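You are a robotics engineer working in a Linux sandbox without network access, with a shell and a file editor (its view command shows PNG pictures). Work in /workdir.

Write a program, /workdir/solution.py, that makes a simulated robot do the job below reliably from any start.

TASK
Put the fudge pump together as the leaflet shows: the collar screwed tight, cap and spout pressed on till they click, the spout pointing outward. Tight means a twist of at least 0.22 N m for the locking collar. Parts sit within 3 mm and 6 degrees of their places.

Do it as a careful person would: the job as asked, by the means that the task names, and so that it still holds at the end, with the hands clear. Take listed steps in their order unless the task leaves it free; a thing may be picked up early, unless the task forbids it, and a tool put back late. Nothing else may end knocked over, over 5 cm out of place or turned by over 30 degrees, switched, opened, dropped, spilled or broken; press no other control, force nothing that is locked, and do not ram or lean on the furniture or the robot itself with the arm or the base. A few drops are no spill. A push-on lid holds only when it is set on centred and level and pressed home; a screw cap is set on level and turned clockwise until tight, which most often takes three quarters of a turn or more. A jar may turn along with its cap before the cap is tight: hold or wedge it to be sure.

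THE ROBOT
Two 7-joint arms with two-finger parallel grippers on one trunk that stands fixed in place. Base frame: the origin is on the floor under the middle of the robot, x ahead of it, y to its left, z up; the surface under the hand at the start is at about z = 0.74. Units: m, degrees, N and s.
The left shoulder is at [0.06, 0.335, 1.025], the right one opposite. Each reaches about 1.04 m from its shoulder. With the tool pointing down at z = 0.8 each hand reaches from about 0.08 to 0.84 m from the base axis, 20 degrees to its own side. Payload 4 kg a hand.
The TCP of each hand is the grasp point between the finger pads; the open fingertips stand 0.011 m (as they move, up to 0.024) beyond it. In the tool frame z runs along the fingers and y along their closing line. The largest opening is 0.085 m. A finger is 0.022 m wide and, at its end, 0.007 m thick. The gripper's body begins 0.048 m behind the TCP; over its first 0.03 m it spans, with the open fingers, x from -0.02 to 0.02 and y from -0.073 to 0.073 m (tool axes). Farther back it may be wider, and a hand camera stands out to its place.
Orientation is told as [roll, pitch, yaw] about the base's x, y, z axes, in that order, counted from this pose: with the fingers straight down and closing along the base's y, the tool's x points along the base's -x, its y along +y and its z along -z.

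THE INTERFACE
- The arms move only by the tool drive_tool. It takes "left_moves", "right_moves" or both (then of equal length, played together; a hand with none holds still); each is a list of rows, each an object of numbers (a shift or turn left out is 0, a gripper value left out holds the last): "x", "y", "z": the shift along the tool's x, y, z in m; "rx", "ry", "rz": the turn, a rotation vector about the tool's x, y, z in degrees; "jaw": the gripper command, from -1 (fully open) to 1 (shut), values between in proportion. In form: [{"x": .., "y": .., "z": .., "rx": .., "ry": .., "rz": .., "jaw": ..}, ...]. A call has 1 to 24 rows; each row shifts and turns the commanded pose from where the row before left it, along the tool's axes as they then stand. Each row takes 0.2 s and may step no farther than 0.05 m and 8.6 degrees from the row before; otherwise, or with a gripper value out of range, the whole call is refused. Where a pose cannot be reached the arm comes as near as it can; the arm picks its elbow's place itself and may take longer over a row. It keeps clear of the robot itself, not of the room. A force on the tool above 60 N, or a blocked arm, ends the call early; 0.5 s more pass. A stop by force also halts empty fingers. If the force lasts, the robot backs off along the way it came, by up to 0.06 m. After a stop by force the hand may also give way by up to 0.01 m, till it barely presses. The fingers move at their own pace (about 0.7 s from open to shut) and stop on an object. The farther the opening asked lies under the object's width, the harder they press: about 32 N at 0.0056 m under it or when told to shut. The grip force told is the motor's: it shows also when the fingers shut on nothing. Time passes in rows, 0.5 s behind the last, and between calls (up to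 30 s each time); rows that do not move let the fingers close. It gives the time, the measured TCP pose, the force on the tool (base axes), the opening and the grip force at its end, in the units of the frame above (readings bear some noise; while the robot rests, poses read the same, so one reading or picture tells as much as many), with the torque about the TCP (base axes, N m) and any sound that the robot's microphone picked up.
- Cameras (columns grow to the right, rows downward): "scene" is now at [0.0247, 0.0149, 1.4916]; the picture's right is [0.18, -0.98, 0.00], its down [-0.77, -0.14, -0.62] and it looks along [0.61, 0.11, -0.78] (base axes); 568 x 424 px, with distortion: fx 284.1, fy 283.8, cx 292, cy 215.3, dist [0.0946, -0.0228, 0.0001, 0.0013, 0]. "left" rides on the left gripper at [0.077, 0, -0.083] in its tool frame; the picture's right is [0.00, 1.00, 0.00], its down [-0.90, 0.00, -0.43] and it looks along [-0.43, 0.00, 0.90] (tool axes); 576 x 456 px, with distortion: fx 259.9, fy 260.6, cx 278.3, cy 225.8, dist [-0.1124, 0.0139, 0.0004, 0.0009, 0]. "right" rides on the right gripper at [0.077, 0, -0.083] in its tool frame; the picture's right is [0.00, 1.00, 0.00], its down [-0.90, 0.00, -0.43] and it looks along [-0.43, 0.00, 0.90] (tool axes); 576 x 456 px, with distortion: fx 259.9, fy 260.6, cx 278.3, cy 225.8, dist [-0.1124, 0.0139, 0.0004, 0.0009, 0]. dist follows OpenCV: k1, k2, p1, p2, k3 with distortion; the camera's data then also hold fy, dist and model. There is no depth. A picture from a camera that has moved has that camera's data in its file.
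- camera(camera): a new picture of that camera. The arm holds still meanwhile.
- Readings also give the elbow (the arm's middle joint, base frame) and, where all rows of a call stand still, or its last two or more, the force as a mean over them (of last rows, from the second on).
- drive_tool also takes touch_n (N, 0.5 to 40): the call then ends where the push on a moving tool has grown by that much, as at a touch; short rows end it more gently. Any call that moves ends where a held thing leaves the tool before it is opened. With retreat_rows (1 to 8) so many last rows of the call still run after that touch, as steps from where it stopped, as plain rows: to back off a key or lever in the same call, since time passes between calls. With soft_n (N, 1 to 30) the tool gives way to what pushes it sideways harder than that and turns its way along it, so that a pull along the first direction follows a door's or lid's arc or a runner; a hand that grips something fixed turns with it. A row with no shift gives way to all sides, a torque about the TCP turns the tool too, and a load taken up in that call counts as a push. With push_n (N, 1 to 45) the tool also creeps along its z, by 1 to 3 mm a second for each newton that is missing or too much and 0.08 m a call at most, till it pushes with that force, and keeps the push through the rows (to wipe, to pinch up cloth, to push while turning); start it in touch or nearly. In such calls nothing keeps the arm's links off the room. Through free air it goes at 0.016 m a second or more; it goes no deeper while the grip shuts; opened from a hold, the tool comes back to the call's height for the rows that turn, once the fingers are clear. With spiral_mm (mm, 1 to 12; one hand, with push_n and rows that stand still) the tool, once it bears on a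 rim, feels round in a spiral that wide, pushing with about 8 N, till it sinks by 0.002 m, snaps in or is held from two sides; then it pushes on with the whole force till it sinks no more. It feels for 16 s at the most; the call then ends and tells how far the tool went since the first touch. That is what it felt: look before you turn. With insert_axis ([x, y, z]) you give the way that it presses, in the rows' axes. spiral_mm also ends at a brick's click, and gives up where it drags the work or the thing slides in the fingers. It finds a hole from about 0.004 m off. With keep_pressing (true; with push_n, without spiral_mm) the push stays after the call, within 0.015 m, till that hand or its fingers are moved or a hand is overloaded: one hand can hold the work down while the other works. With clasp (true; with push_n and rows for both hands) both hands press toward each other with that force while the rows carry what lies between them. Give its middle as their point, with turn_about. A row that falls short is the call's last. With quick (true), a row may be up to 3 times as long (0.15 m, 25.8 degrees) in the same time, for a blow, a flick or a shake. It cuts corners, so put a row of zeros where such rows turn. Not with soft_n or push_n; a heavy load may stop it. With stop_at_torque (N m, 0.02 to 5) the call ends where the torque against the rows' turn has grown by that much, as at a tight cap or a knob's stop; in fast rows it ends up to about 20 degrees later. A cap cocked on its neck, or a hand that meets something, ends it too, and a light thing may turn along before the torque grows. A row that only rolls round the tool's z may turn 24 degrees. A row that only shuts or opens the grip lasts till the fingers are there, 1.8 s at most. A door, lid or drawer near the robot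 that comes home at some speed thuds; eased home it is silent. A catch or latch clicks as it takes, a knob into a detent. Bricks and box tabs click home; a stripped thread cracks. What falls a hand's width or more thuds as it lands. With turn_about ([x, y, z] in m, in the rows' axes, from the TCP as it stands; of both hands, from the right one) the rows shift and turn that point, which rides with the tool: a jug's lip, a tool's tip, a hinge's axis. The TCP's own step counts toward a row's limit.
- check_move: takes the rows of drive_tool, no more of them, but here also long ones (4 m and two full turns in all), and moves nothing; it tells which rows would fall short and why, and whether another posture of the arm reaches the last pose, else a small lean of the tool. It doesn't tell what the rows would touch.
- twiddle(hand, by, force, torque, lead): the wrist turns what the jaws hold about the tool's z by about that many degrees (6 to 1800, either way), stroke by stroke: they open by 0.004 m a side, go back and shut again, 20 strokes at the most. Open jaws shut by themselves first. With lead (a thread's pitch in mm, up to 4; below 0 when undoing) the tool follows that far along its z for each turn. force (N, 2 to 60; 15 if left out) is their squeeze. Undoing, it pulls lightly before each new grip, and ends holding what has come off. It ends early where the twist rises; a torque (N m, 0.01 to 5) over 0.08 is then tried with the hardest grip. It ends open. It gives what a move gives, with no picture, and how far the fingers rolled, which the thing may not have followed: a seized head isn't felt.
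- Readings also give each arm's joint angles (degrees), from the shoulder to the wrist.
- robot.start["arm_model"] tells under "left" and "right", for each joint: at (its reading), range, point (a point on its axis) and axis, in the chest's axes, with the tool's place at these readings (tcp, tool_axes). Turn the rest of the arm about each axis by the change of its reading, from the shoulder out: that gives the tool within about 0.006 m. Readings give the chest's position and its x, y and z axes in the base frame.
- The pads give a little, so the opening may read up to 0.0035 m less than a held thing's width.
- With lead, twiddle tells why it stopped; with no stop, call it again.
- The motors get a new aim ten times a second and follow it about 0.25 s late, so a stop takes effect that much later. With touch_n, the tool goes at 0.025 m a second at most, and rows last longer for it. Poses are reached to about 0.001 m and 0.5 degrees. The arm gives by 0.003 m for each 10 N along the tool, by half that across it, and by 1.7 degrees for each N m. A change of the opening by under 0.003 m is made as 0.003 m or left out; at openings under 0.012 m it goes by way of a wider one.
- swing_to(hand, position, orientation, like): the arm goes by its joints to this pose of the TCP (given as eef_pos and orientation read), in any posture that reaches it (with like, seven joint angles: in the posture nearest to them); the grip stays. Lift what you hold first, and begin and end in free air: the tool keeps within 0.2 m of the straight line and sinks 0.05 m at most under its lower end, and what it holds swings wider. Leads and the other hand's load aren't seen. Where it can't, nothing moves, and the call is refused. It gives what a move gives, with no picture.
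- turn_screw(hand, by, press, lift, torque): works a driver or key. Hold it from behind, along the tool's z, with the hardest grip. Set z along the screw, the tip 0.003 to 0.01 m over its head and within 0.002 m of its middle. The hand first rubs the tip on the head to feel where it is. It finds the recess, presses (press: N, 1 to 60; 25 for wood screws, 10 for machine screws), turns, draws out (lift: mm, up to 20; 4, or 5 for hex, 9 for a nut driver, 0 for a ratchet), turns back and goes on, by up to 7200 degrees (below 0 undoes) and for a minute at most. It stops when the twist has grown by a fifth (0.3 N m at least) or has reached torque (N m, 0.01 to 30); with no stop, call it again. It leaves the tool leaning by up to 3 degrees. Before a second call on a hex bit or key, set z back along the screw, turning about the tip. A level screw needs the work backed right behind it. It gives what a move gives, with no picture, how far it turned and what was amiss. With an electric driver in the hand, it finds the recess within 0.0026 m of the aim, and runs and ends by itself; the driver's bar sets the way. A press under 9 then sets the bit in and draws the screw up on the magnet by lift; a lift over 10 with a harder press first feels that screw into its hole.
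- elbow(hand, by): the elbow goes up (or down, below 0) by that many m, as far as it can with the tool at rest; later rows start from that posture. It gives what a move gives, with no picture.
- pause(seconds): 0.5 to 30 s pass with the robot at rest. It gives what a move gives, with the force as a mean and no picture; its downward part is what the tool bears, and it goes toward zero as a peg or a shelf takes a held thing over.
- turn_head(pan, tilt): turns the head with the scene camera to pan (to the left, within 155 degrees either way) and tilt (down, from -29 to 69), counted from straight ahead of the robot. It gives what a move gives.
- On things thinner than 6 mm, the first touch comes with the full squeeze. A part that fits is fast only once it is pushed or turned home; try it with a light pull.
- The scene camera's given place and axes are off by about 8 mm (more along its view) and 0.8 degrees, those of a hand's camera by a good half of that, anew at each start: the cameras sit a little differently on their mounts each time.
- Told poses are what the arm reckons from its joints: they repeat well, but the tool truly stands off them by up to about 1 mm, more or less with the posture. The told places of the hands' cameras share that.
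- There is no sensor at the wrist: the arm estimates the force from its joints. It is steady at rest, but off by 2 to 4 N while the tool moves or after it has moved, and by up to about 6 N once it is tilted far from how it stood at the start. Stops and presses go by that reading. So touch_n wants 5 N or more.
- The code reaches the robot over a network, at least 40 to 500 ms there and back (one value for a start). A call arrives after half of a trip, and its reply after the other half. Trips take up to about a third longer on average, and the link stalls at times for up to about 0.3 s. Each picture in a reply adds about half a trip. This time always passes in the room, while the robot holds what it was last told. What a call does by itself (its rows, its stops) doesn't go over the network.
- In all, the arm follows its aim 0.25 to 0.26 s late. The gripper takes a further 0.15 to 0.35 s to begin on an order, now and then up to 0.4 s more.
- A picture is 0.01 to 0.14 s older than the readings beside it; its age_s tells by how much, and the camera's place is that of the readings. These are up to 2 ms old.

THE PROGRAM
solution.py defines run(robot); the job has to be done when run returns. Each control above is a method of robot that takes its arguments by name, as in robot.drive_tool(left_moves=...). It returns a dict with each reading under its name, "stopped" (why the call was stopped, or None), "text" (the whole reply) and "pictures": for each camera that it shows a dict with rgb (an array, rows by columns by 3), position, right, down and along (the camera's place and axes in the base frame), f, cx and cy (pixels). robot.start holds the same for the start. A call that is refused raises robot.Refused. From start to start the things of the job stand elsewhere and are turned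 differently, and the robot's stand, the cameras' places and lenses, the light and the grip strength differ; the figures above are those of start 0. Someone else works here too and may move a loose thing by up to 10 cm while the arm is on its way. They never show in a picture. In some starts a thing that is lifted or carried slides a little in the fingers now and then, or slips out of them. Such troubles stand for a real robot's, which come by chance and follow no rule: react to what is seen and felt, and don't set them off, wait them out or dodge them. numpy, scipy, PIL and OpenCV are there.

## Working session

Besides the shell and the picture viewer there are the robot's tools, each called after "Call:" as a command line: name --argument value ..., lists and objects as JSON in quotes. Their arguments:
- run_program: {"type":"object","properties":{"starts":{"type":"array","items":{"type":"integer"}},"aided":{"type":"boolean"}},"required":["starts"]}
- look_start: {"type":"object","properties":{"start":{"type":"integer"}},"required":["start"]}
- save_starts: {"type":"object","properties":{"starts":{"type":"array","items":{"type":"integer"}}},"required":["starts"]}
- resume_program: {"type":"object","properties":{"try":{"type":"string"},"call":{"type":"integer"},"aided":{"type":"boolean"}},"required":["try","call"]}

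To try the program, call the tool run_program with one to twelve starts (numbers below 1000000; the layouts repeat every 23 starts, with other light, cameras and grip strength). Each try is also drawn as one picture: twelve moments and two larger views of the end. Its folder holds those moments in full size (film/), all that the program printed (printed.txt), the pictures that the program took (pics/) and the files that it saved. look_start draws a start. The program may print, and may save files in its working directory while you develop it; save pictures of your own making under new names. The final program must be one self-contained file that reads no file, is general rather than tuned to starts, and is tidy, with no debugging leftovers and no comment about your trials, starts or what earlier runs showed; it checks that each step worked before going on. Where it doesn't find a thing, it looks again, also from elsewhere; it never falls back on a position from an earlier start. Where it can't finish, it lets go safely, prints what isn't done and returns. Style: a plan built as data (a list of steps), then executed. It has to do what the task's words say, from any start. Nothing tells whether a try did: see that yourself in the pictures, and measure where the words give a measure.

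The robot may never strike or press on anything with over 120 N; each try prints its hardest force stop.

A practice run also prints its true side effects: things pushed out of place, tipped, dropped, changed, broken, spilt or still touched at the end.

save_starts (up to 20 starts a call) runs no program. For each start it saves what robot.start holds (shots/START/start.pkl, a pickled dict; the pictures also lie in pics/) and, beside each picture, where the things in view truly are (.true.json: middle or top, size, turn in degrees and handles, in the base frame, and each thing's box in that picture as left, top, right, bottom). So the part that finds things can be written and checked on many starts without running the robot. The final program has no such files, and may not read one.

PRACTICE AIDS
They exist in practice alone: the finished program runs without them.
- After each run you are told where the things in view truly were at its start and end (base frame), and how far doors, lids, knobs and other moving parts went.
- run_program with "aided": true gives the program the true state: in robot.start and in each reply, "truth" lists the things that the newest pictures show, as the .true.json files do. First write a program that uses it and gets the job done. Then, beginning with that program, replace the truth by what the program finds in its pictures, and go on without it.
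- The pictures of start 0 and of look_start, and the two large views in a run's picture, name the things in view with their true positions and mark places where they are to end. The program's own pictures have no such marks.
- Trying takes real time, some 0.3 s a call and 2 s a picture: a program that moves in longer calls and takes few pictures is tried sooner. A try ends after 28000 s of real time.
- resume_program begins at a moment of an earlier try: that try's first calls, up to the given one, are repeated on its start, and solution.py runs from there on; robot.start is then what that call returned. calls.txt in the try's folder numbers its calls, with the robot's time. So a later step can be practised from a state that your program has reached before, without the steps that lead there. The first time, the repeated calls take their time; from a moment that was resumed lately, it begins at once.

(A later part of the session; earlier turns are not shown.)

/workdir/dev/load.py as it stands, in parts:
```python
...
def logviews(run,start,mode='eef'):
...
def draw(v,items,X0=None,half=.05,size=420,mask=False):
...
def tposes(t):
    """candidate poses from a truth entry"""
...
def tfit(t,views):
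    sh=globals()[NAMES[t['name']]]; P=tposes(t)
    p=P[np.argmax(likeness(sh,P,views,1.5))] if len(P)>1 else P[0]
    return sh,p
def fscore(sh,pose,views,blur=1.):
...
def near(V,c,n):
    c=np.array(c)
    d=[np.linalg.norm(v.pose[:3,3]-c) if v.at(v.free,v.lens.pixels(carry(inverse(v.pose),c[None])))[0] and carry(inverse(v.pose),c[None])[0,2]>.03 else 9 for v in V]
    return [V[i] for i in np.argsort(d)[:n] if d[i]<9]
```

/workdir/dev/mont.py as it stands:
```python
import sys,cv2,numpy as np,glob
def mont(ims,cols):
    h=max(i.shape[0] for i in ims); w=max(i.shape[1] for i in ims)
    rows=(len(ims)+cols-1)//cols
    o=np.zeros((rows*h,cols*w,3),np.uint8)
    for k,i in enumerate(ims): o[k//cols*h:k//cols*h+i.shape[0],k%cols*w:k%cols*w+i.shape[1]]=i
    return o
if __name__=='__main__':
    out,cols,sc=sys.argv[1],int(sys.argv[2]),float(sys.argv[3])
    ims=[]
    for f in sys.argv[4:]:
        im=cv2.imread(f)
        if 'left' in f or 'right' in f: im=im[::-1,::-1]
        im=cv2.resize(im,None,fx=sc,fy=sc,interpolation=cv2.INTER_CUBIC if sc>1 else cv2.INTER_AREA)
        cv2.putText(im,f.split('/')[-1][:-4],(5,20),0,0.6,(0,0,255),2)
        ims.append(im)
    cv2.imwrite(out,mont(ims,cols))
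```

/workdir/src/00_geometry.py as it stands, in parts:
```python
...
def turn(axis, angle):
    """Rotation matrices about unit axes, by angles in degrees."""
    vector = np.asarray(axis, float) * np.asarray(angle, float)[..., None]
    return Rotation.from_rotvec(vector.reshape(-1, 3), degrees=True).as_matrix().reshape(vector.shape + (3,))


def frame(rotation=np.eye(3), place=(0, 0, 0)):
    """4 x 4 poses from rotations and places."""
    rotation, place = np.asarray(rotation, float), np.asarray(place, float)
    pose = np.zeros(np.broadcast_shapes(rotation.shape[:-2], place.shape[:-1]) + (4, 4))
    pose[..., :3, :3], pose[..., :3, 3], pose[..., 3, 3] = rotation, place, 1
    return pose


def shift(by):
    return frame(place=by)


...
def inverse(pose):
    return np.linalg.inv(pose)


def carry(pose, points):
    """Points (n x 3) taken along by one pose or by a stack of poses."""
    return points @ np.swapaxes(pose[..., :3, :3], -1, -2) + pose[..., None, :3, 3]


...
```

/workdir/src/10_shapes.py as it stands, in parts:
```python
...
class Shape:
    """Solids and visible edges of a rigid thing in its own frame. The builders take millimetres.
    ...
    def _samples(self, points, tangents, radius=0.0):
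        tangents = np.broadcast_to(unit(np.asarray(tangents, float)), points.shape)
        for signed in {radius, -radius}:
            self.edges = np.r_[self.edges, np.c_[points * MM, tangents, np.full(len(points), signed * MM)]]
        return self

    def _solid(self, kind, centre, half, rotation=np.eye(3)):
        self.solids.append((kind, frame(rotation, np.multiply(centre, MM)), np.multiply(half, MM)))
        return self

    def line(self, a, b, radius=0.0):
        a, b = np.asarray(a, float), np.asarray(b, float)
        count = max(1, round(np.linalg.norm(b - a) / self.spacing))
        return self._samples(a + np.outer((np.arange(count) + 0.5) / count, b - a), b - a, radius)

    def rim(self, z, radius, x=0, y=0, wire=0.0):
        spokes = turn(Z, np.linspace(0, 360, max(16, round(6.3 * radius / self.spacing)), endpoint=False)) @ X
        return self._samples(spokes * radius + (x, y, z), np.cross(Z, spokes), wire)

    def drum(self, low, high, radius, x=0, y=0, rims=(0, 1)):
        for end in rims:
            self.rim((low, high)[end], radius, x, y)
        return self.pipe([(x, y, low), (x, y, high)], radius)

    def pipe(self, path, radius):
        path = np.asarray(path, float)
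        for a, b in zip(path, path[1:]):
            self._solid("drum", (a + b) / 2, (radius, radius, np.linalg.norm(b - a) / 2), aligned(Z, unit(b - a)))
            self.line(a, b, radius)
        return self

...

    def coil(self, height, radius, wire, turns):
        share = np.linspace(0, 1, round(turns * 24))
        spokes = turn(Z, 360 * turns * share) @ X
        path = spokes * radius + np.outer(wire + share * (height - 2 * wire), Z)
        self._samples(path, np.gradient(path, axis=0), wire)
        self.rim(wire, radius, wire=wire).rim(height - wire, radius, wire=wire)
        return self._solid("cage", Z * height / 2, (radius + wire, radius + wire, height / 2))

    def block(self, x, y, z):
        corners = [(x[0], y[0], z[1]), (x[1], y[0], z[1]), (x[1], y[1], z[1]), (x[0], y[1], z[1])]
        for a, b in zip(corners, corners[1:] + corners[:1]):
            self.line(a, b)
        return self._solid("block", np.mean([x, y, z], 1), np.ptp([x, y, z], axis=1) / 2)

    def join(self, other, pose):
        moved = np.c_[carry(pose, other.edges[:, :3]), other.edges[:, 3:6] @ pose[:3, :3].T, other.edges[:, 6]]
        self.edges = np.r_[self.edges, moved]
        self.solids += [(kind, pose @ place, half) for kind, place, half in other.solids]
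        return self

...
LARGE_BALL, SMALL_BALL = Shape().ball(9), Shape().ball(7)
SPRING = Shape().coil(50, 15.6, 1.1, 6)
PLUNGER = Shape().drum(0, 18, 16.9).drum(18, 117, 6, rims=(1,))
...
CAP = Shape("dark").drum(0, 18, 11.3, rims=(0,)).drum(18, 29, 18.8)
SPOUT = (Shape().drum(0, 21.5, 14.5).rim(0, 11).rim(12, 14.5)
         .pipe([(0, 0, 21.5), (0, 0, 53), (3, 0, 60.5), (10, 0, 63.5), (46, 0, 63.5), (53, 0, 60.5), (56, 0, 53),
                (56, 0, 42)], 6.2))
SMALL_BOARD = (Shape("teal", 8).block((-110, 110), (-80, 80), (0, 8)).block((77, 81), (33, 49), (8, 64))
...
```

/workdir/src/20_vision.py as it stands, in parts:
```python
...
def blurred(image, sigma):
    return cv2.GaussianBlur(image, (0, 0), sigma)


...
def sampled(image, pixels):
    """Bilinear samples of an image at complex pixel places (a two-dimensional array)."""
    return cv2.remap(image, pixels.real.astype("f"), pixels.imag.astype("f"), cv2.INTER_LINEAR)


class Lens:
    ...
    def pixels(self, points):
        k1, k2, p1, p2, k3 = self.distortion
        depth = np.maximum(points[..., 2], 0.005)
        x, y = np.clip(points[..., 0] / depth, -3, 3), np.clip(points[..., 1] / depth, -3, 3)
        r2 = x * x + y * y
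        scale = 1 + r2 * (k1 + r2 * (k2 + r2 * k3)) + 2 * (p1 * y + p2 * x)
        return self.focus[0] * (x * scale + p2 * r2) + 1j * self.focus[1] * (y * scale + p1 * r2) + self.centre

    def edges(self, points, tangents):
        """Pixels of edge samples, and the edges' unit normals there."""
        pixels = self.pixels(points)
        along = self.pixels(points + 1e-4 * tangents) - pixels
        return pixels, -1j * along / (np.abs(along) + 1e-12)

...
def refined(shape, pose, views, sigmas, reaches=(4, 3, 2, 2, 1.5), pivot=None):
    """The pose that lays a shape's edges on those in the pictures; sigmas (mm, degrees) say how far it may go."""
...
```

View /workdir/pics/a.png

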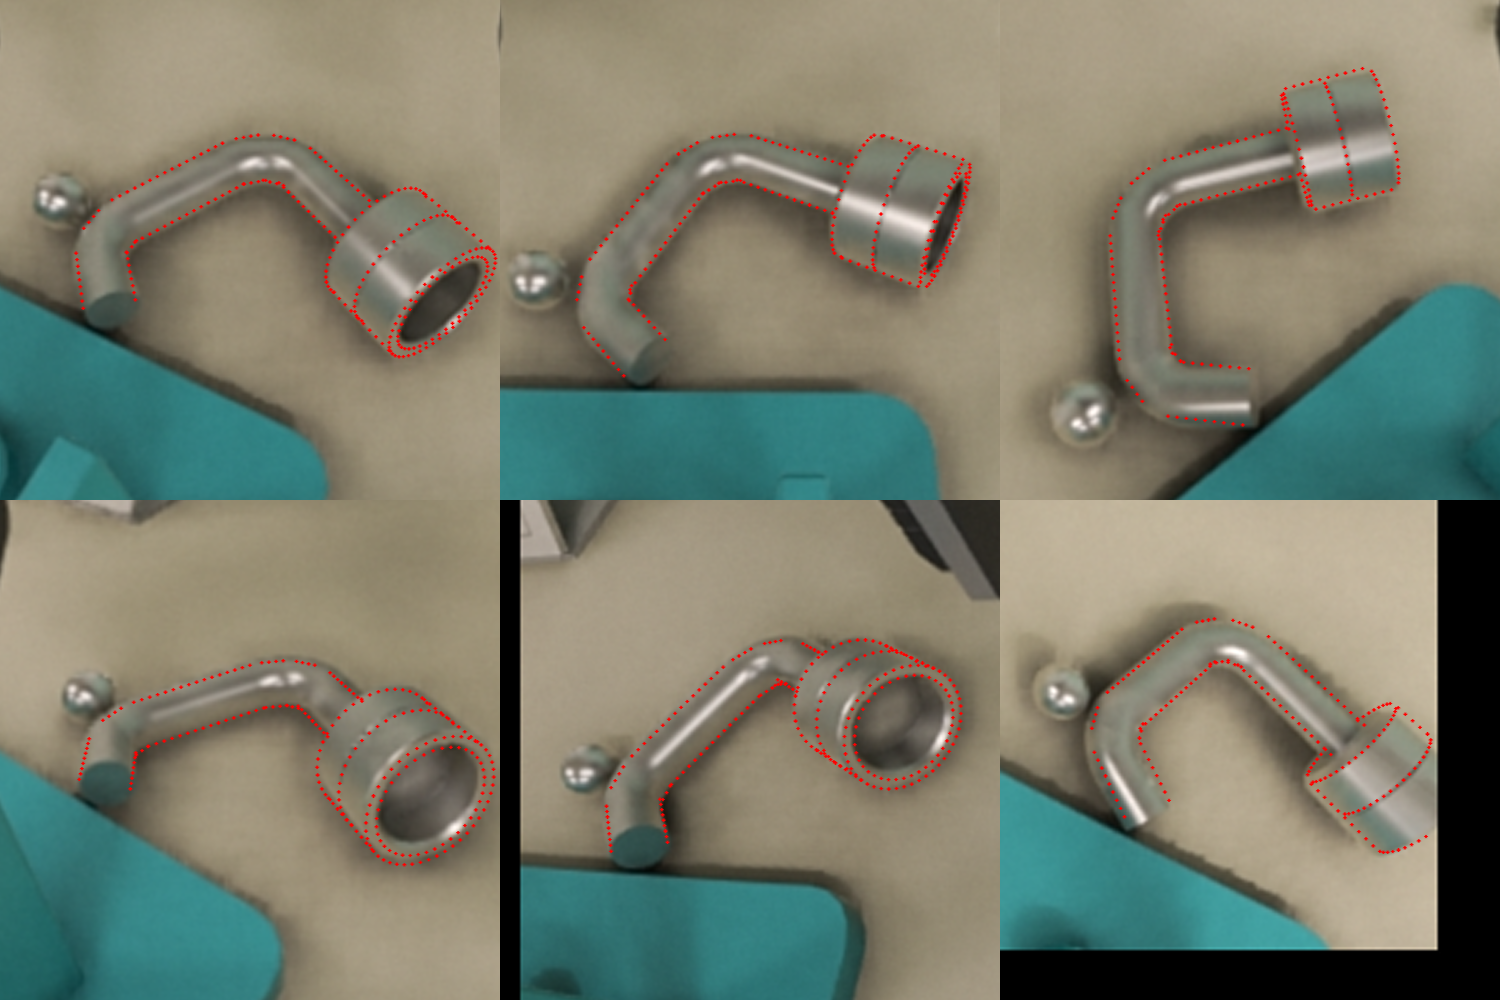

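```bash
cd /workdir; python - <<'E'
import re
s=open('src/10_shapes.py').read()
s=s.replace('''SPOUT = (Shape().drum(0, 21.5, 14.5).rim(0, 11).rim(12, 14.5)
         .pipe([(0, 0, 21.5), (0, 0, 53), (3, 0, 60.5), (10, 0, 63.5), (46, 0, 63.5), (53, 0, 60.5), (56, 0, 53),
                (56, 0, 42)], 6.2))''','''SPOUT = (Shape().drum(0, 21, 14.5).rim(0, 11.3).rim(11, 14.5)
         .pipe([(0, 0, 21), (0, 0, 52), (3.5, 0, 58.7), (10, 0, 62), (42, 0, 63.3), (50, 0, 59.5), (56, 0, 42)], 5.9))''')
open('src/10_shapes.py','w').write(s)
E
cat > /tmp/t.py <<'E'
exec(open('/workdir/dev/load.py').read())
ims=[]
for run,st in(('006_start1',1),('017_start4',4),('004_start0',0)):
    V,M=logviews(run,st)
    L=[]
    for v in V:
        for t in v.truth:
            if 'spring' in t['name']:
                c=np.array(t['centre']); l=carry(inverse(v.pose),c[None])
                if l[0,2]>.03 and v.at(v.free,v.lens.pixels(l))[0]: L.append((np.linalg.norm(l),v,t))
    L.sort(key=lambda a:a[0])
    for d,v,t in L[:5 if st!=0 else 0]: print(run,round(d,3),t['centre'],t['yaw'],t['tilt']); ims.append(draw(v,[],t['centre'],.04,400))
    if st==0:
        for i in (6,7,8,9,5): ims.append(draw(V[i],[],[.778,.07,.765],.04,400))
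cv2.imwrite('/workdir/pics/a.png',mont(ims,4))
E
python /tmp/t.py
```

```text
006_start1 0.144 [0.65, 0.099, 0.891] -162.0 0
006_start1 0.144 [0.65, 0.1, 0.862] -162.0 0
006_start1 0.239 [0.649, 0.099, 0.787] -154.0 0
006_start1 0.239 [0.649, 0.099, 0.787] -154.0 0
006_start1 0.261 [0.779, -0.032, 0.765] -163.0 0
017_start4 0.296 [0.537, 0.135, 0.756] 164.0 90
017_start4 0.348 [0.537, 0.135, 0.756] 164.0 90
017_start4 0.377 [0.537, 0.135, 0.756] 164.0 90
017_start4 0.411 [0.537, 0.135, 0.756] 164.0 90
```

View /workdir/pics/a.png

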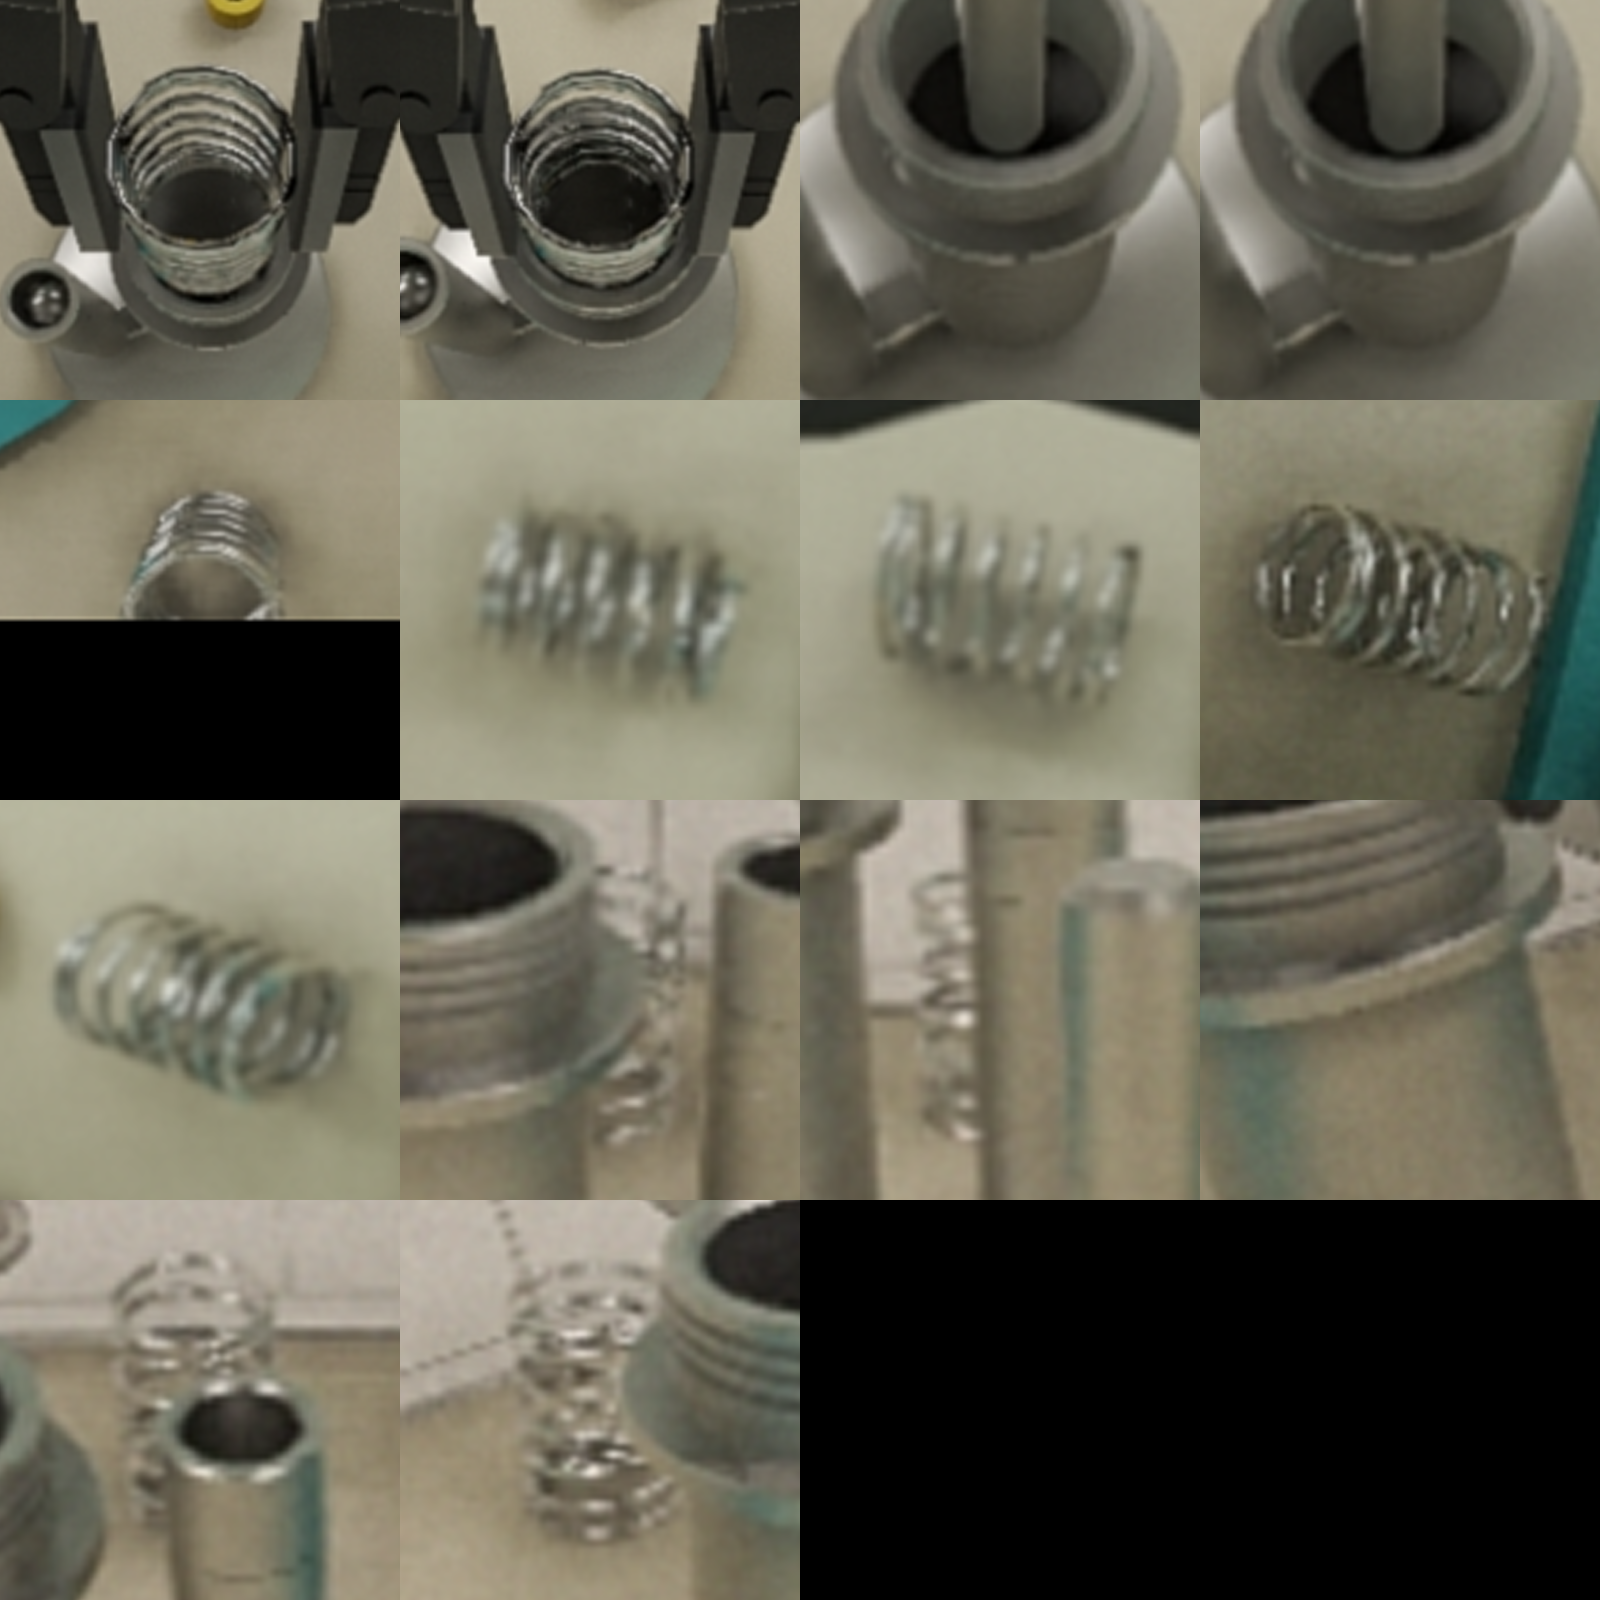

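```bash
cd /workdir; cat > /tmp/t.py <<'E'
exec(open('/workdir/dev/load.py').read())
# accumulate oriented energy on the spring's cylinder (angle, z), in its own frame
A=np.zeros((2,120,180)); N=np.zeros((120,180))
th,z=np.meshgrid(np.arange(180)*2.,np.arange(120)*.5-5)
sp=turn(Z,th.ravel())@X; P=sp*.0157+np.outer(z.ravel()*MM,Z); T=np.cross(Z,sp)
for run,st in [('004_start0',0)]+[(f'017_start{k}',k) for k in (0,2,3,5,6,7,8,9,10,11,12)]:
    V,M=logviews(run,st)
    for v in V:
        for t in v.truth:
            if 'spring' in t['name'] and t['tilt']==0:
                pose=tposes(t)[0]; rel=inverse(v.pose)@pose
                if np.linalg.norm(rel[:3,3])>.36 or rel[2,3]<.05: continue
                px,nm=v.lens.edges(carry(rel,P),T@rel[:3,:3].T); px=px.reshape(th.shape); nm=nm.reshape(th.shape)
                fr=v.at(v.free,px)
                g=blurred(np.log(v.rgb.mean(2).astype('f')+10),.6)
                r=sampled(g,px)-.5*(sampled(g,px+2*nm)+sampled(g,px-2*nm))
                A[0]+=np.clip(r,-.15,.15)*fr; A[1]+=np.abs(r).clip(0,.15)*fr; N+=fr
A/=N
ims=[cv2.resize(np.uint8(255*(a-a.min())/np.ptp(a))[::-1],None,fx=5,fy=5,interpolation=cv2.INTER_CUBIC) for a in A]
cv2.imwrite('/workdir/pics/a.png',np.hstack(ims)); print(N.mean())
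E
python /tmp/t.py
```

```text
27.740601851851853
```

View /workdir/pics/a.png

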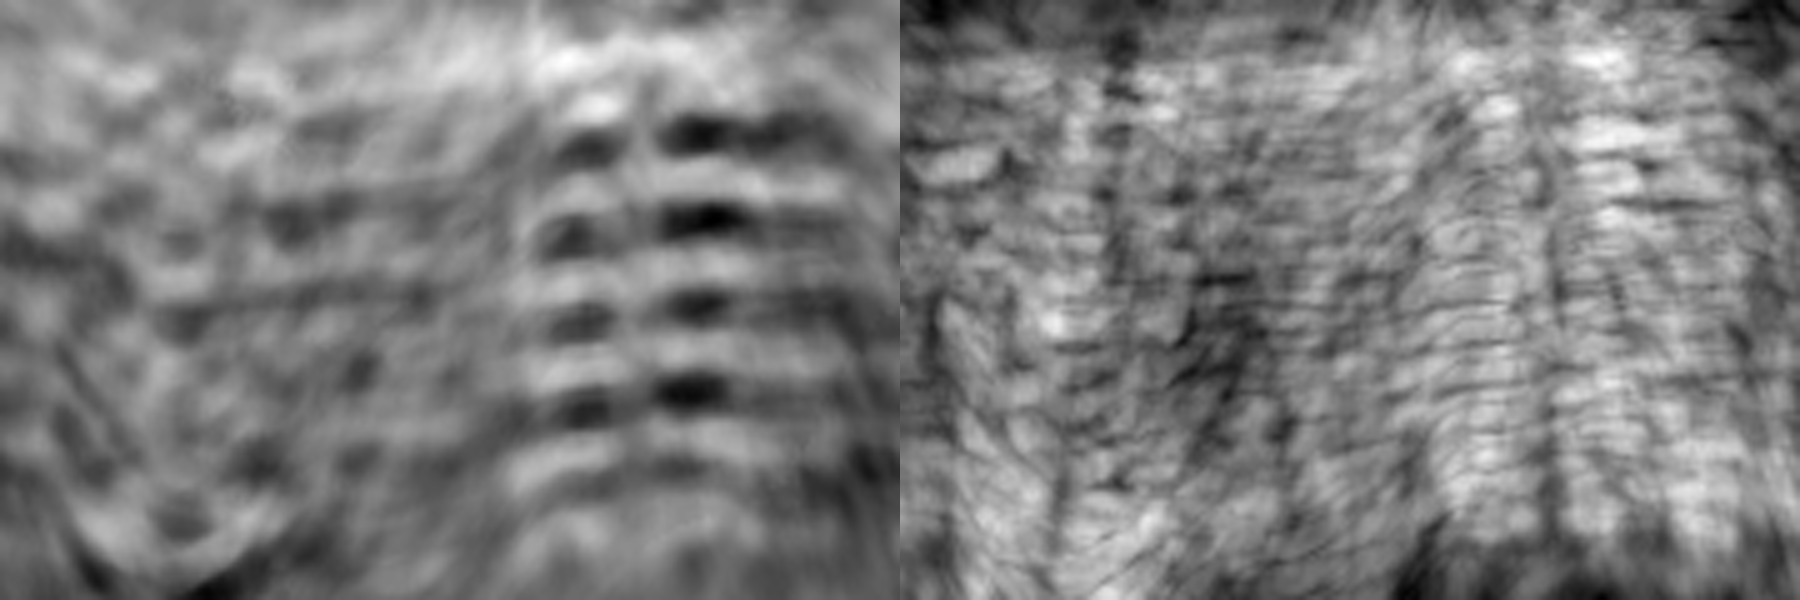

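```bash
cd /workdir; python - <<'E'
s=open('src/10_shapes.py').read()
a=s.index('    def coil('); b=s.index('    def block(')
s=s[:a]+'''    def coil(self, height, radius, wire, turns):
        wound = np.linspace(0, turns, 24 * turns)
        rise = np.interp(wound, [0.75, turns - 0.75], [wire, height - wire])
        path = turn(Z, 360 * wound) @ X * radius + np.outer(rise, Z)
        self._samples(path, np.gradient(path, axis=0))
        return self._solid("cage", Z * height / 2, (radius + wire, radius + wire, height / 2))

'''+s[b:]
s=s.replace('coil(50, 15.6, 1.1, 6)','coil(50, 15.7, 1.1, 7)')
open('src/10_shapes.py','w').write(s)
E
cat > /tmp/t.py <<'E'
exec(open('/workdir/dev/load.py').read())
V,M=logviews('017_start3',3)
T={t['name']:t for v in V for t in v.truth}
items=[tfit(t,V) for t in T.values()]
ims=[draw(v,items,size=640) for v in V[:6]]
cv2.imwrite('/workdir/pics/a.png',mont(ims,3))
# rectify leaflet and boards
def rect(pose,xr,yr,s,vs):
    xs,ys=np.meshgrid(np.arange(*xr,1/s),np.arange(*yr,1/s),indexing='ij')
    P=np.stack([xs,ys,0*xs],-1).reshape(-1,3)*MM; out=[]
    for v in vs:
        l=carry(inverse(v.pose)@pose,P); px=v.lens.pixels(l).reshape(xs.shape)
        im=cv2.remap(v.rgb[...,::-1],px.real.astype('f'),px.imag.astype('f'),cv2.INTER_CUBIC).astype('f'); im[~v.at(v.free,px)]=np.nan; out.append(im)
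    return np.uint8(np.nan_to_num(np.nanmedian(out,0)))[::-1,::-1].copy()
L=tposes(T['fudge pump leaflet'])[0]; print(T['fudge pump leaflet'])
a=rect(L@frame(turn(Y,-65)),(-20,310),(-230,230),2,V)
b=rect(tposes(T['small drying board'])[0]@shift((0,0,.012)),(-120,120),(-90,90),2.5,V)
c=rect(tposes(T['large drying board'])[0]@shift((0,0,.012)),(-125,125),(-95,95),2.5,V)
cv2.imwrite('/workdir/pics/b.png',np.hstack([a,mont([b,a[:,:1]],2)[:,:452],mont([c,a[:,:1]],2)[:,:476]]))
E
python /tmp/t.py 2>&1 | grep -v Warn
```

```text
Traceback (most recent call last):
  File "/tmp/t.py", line 4, in <module>
    items=[tfit(t,V) for t in T.values()]
           ~~~~^^^^^
  File "<string>", line 45, in tfit
KeyError: 'pump seals box'
```

```bash
cd /workdir; sed -i "s/items=\[tfit(t,V) for t in T.values()\]/items=[tfit(t,V) for t in T.values() if t['name'] in NAMES]/" /tmp/t.py; python /tmp/t.py 2>&1 | grep -v -i -e Warn -e nanmed; python - <<'E'
import json,glob,collections
D=collections.defaultdict(list)
for k in range(23):
    S={}
    for f in glob.glob(f'/workdir/shots/{k}/**/*.true.json',recursive=True):
        j=json.load(open(f)); j=j if isinstance(j,list) else j.get('things',j)
        for t in j: S[t['name']]=t
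    for n,t in S.items(): D[n].append((k,t.get('centre'),t.get('size')))
for n,v in D.items():
    if len(v)<23 or 'box' in n: print(n,len(v),v[:3])
E
```

```text
{'name': 'fudge pump leaflet', 'centre': [0.924, -0.059, 0.873], 'size': [0.42, 0.193, 0.265], 'yaw': -87.0, 'tilt': 0, 'foot_top_z': [0.74, 1.005]}
small valve ball 22 [(0, [0.756, -0.17, 0.747], [0.014, 0.014, 0.014]), (1, [0.503, -0.018, 0.747], [0.014, 0.014, 0.014]), (2, [0.659, 0.124, 0.747], [0.014, 0.014, 0.014])]
small drying board 21 [(0, [0.65, -0.145, 0.772], [0.22, 0.16, 0.064]), (1, [0.65, -0.145, 0.772], [0.22, 0.16, 0.064]), (2, [0.678, -0.187, 0.772], [0.22, 0.16, 0.064])]
large drying board 18 [(0, [0.599, 0.349, 0.751], [0.23, 0.17, 0.022]), (1, [0.675, 0.365, 0.751], [0.23, 0.17, 0.022]), (2, [0.681, 0.331, 0.751], [0.23, 0.17, 0.022])]
fudge pump leaflet 4 [(0, [0.928, 0.105, 0.873], [0.42, 0.193, 0.265]), (10, [0.927, 0.182, 0.873], [0.42, 0.193, 0.265]), (11, [0.916, -0.096, 0.873], [0.42, 0.193, 0.265])]
```

View /workdir/pics/a.png

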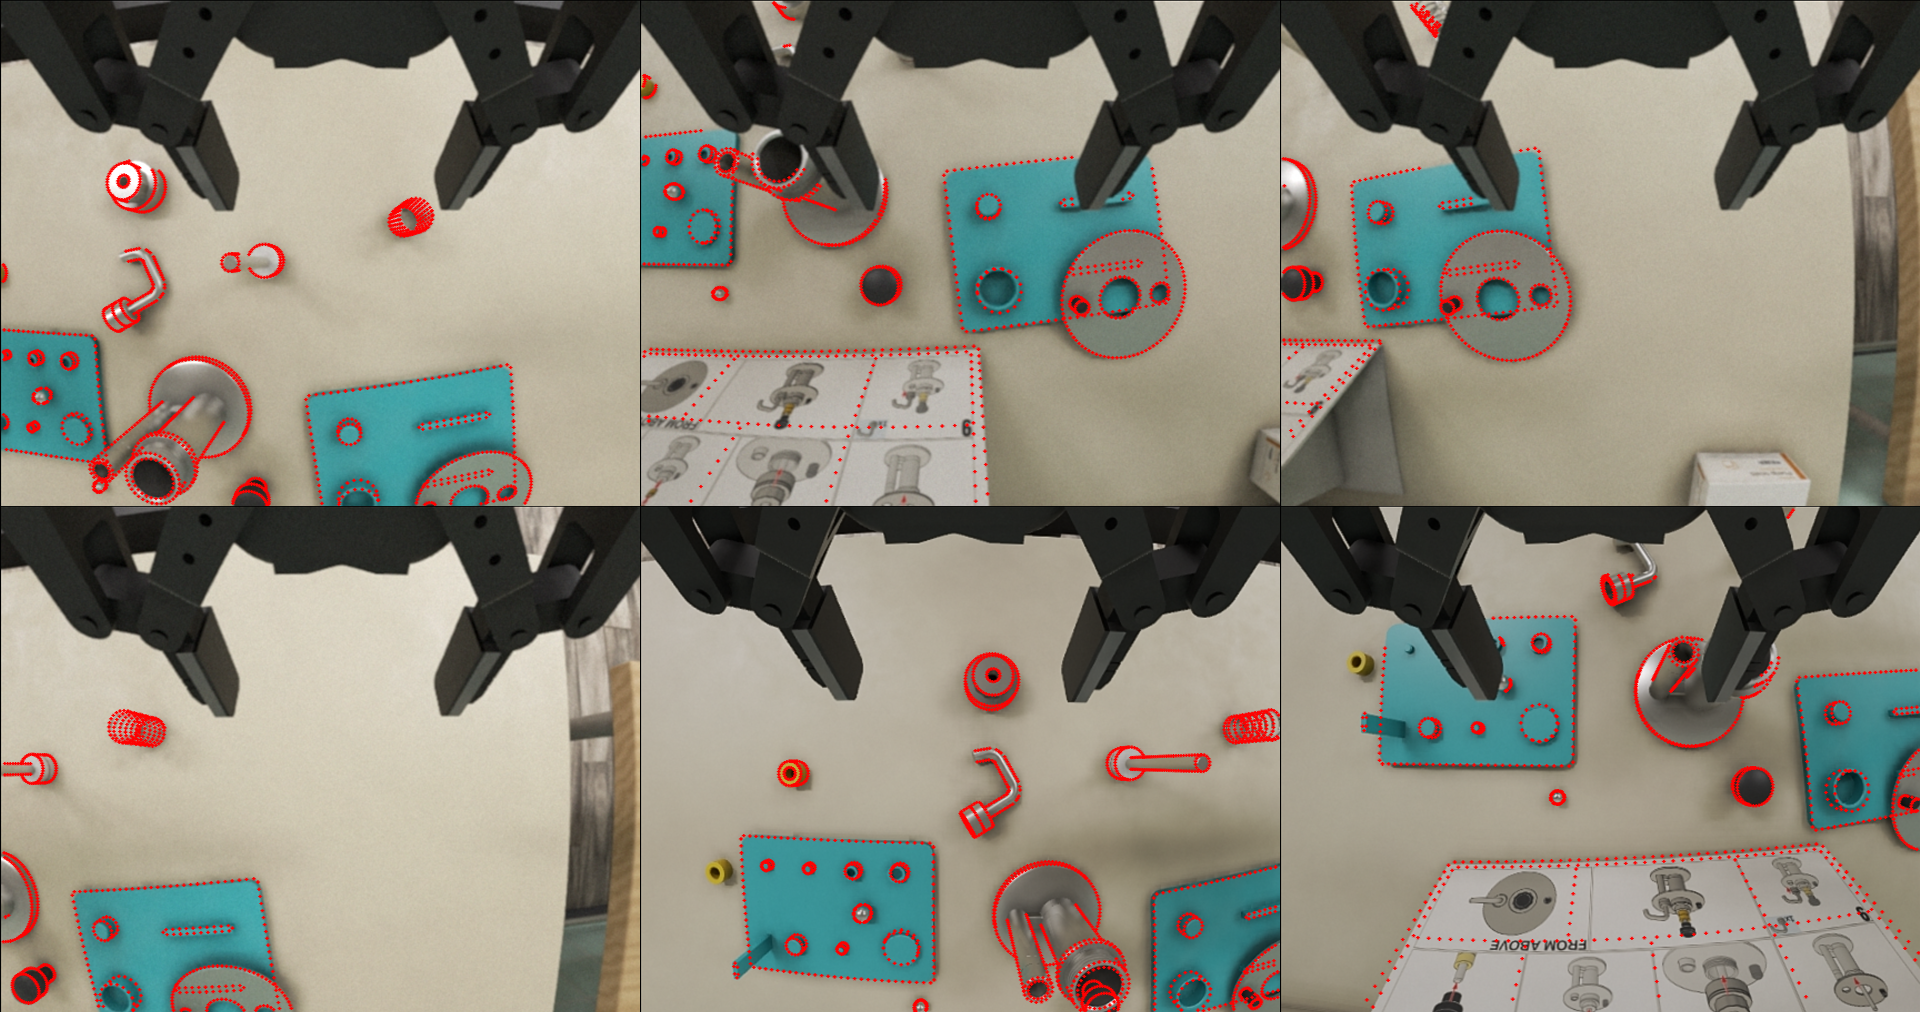

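View /workdir/pics/b.png

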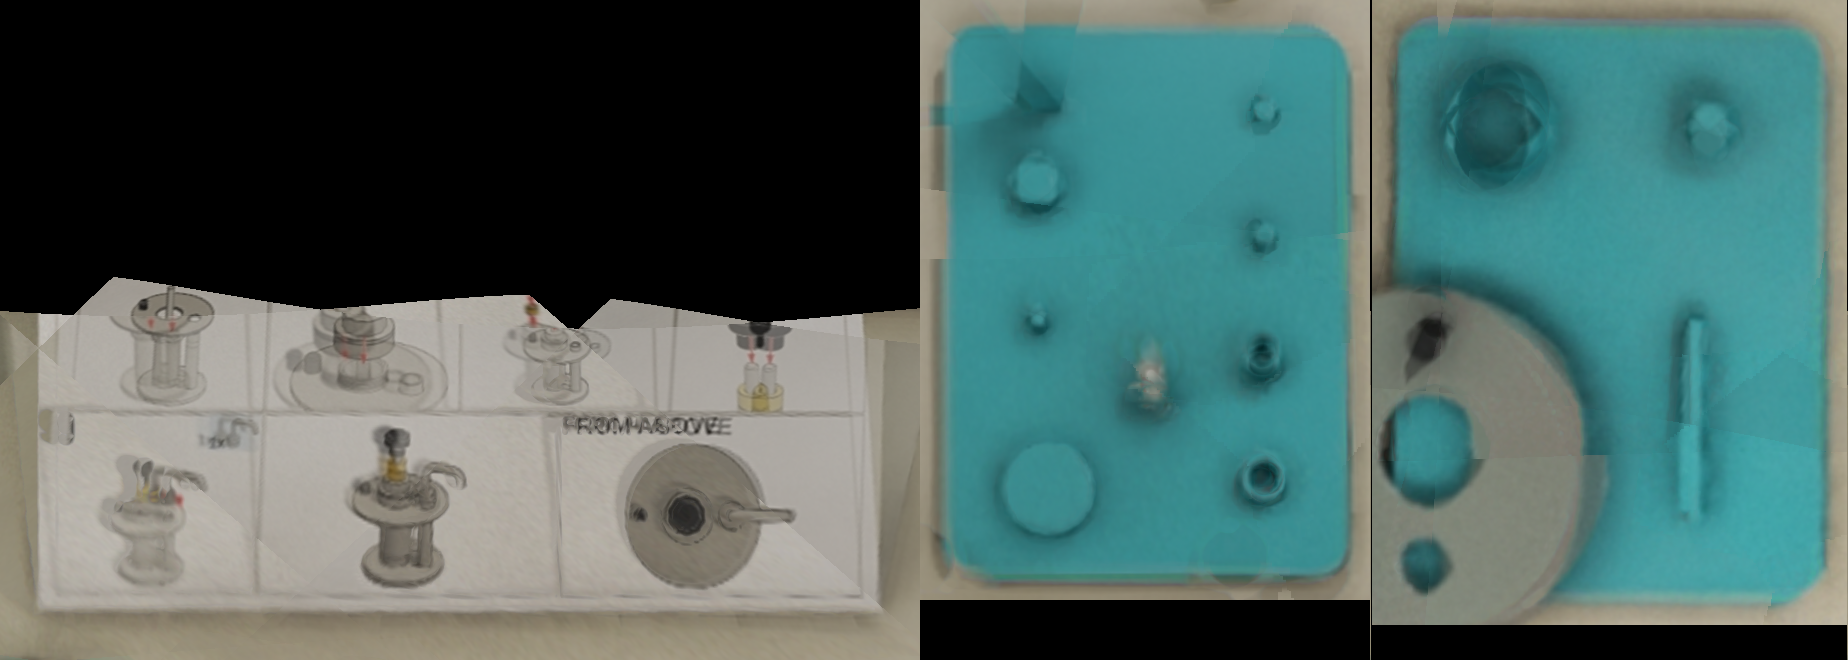

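```bash
cd /workdir; cat > /tmp/t.py <<'E'
exec(open('/workdir/dev/load.py').read())
D=[]
for run,st in [('017_start3',3),('017_start5',5),('017_start8',8),('017_start11',11),('004_start0',0)]:
    V,M=logviews(run,st)
    if st==0: V=V[:24]
    D.append((V,{t['name']:t for v in V[::-1] for t in v.truth}))
def fit(name,mk,a,sd,n,blurs=(1.5,.7),refit=True,D=D):
    a=np.array(a,float); x=a.copy(); rng=np.random.default_rng(0)
    S=[(near(V,T[name]['centre'],n),T[name]) for V,T in D if name in T and T[name]['tilt']<1]
    P=[tposes(t)[0] for vs,t in S]
    for blur in blurs:
        if refit: P=[refined(mk(x),p,vs,[2,2,.3,.1,.1,1]) for p,(vs,t) in zip(P,S)]
        def f(x): sh=mk(x); return -np.mean([fscore(sh,p,vs,blur) for p,(vs,t) in zip(P,S)])
        for rep in range(2):
          for i in range(len(x)):
            ds=np.array([-2,-1,0,1,2])*sd[i]*blur/(1+rep); F=[f(x+d*np.eye(len(x))[i]) for d in ds]; x[i]+=ds[np.argmin(F)]
        print(name,blur,round(f(x),3),x)
    return x
def leaf(a):
    sheet = Shape(spacing=14).block((0, 282), (-210, 210), (-2, 0))
    for row in a[1:3]: sheet.line((row, -a[3], 0), (row, a[3], 0))
    for c in (-a[3],a[3],a[4]): sheet.line((a[1],c,0),(190,c,0))
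    for c in (a[5],a[6]): sheet.line((a[2],c,0),(190,c,0))
    sheet.line((a[1],a[7],0),(a[2],a[7],0))
    return Shape().join(sheet, frame(turn(Y, -a[0]),(a[8]*MM,0,0)))
fit('fudge pump leaflet',leaf,[68,8,100,202,101,0,-101,-50,0],[1,1,2,1,1,1,1,1,1],6,(2.,1.,.6))
def sb(a):
    s=Shape('teal',5).block((-110,110),(-80,80),(0,8)).block((a[0]-2,a[0]+2),(a[1]-a[2],a[1]+a[2]),(8,64))
    for x,y,r,h in np.reshape(a[3:],(-1,4)): s.drum(8,h,r,x,y,rims=(1,))
    return s
fit('small drying board',sb,[80,42,9, -74,38,19,12, -7,43,4,15, 46,44,9,17, -70,-47,9,13, -22,-47,8,13, 27,-47,5,14, 76,-47,5,14],[.7]*31,3,(1.,.6),D=D[1:])
def lb(a):
    s=Shape('teal',5).block((-115,115),(-85,85),(0,8)).block(a[0:2],(a[2],a[3]),(8,a[4])).block(a[0:2],(a[5],a[6]),(8,a[4]))
    for x,y,r,h in np.reshape(a[7:],(-1,4)): s.drum(8,h,r,x,y,rims=(1,))
    return s
fit('large drying board',lb,[-82,-2,33,39,16,-37,-31, 74,44,22,22, 73,-40,11,18],[.7]*15,3,(1.,.6),D=D[1:])
fit('locking collar',lambda a:Shape().drum(0,a[0],a[1]).drum(a[0],34,a[2],rims=(1,)).rim(34,a[3]),[19,27,19.3,6.4],[.5]*4,4,refit=False)
fit('plunger cap',lambda a:Shape('dark').drum(0,a[0],a[1],rims=(0,)).drum(a[0],a[2],a[3]),[18,11.3,29,18.8],[.5]*4,4,refit=False)
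fit('pump plunger',lambda a:Shape().drum(0,a[0],a[1]).drum(a[0],a[2],a[3],rims=(1,)).rim(a[4],a[1]),[18,16.9,117,6,9],[.5]*5,4,refit=False)
E
time python /tmp/t.py 2>&1 | grep -v -i -e Warn -e nanmed
```

```text
Traceback (most recent call last):
  File "/tmp/t.py", line 26, in <module>
    fit('fudge pump leaflet',leaf,[68,8,100,202,101,0,-101,-50,0],[1,1,2,1,1,1,1,1,1],6,(2.,1.,.6))
    ~~~^^^^^^^^^^^^^^^^^^^^^^^^^^^^^^^^^^^^^^^^^^^^^^^^^^^^^^^^^^^^^^^^^^^^^^^^^^^^^^^^^^^^^^^^^^^^
  File "/tmp/t.py", line 12, in fit
    if refit: P=[refined(mk(x),p,vs,[2,2,.3,.1,.1,1]) for p,(vs,t) in zip(P,S)]
                 ~~~~~~~^^^^^^^^^^^^^^^^^^^^^^^^^^^^^
  File "/workdir/src/20_vision.py", line 186, in refined
    slopes, points, misses, weights = map(np.concatenate, zip(*[view.probe(shape, pose, reach) for view in views]))
    ^^^^^^^^^^^^^^^^^^^^^^^^^^^^^^^
ValueError: not enough values to unpack (expected 4, got 0)
real	0m3.803s
user	0m3.241s
sys	0m0.808s
```

```bash
cd /workdir; python - <<'E'
s=open('/tmp/t.py').read()
s=s.replace("S=[(near(V,T[name]['centre'],n),T[name]) for","S=[(near(V,T[name]['centre'],n) if 'leaf' not in name else [v for v in V[:24] if v.pose[0,3]>.65][:5],T[name]) for").replace("    P=[tposes","    S=[s for s in S if s[0]]\n    P=[tposes")
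open('/tmp/t.py','w').write(s)
E
time python /tmp/t.py 2>&1 | grep -v -i -e Warn -e nanmed
```

```text
fudge pump leaflet 2.0 -0.626 [  64.    2.   98.  203.  101.    0. -101.  -50.    0.]
fudge pump leaflet 1.0 -0.725 [  62.5    1.5   99.   201.5  101.     0.5 -100.5  -50.5    0. ]
fudge pump leaflet 0.6 -0.763 [  62.2    0.9   99.   201.5  101.3    0.5 -100.2  -51.1    0. ]
small drying board 1.0 -0.591 [ 80.    42.     7.95 -76.1   38.35  17.95  12.7   -7.7   41.95   4.35  15.35  46.    41.9    9.35  17.   -71.75 -47.7    6.9   14.4  -24.1  -47.     5.9   15.1   26.3  -48.4    4.3   15.05  76.7
 -48.75   4.65  15.4 ]
small drying board 0.6 -0.651 [ 80.21  41.79   7.95 -75.89  38.14  17.74  13.33  -7.7   41.74   3.93  15.35  46.21  41.9    9.35  17.21 -71.75 -48.33   6.27  14.61 -23.89 -47.63   5.27  15.31  26.51 -48.82   3.88  15.26  76.49
 -48.75   4.02  15.19]
large drying board 1.0 -0.537 [-80.6   -3.4   32.3   39.7   15.65 -39.1  -31.7   74.    43.65  19.9   20.6   74.75 -42.1    9.95  20.1 ]
large drying board 0.6 -0.582 [-80.81  -3.4   32.3   39.7   15.44 -39.52 -32.33  74.84  42.81  19.48  20.81  74.75 -42.94   9.95  20.31]
locking collar 1.5 -0.514 [19.38 26.25 19.68  6.78]
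locking collar 0.7 -0.587 [19.38 26.43 19.5   6.78]
plunger cap 1.5 -0.584 [18.   11.3  27.5  18.43]
plunger cap 0.7 -0.677 [17.3  11.3  28.02 18.6 ]
pump plunger 1.5 -0.599 [ 17.25  17.27 116.25   5.62  11.25]
pump plunger 0.7 -0.689 [ 17.6   16.75 116.25   5.62  12.3 ]
real	0m12.450s
user	0m11.540s
sys	0m1.159s
```

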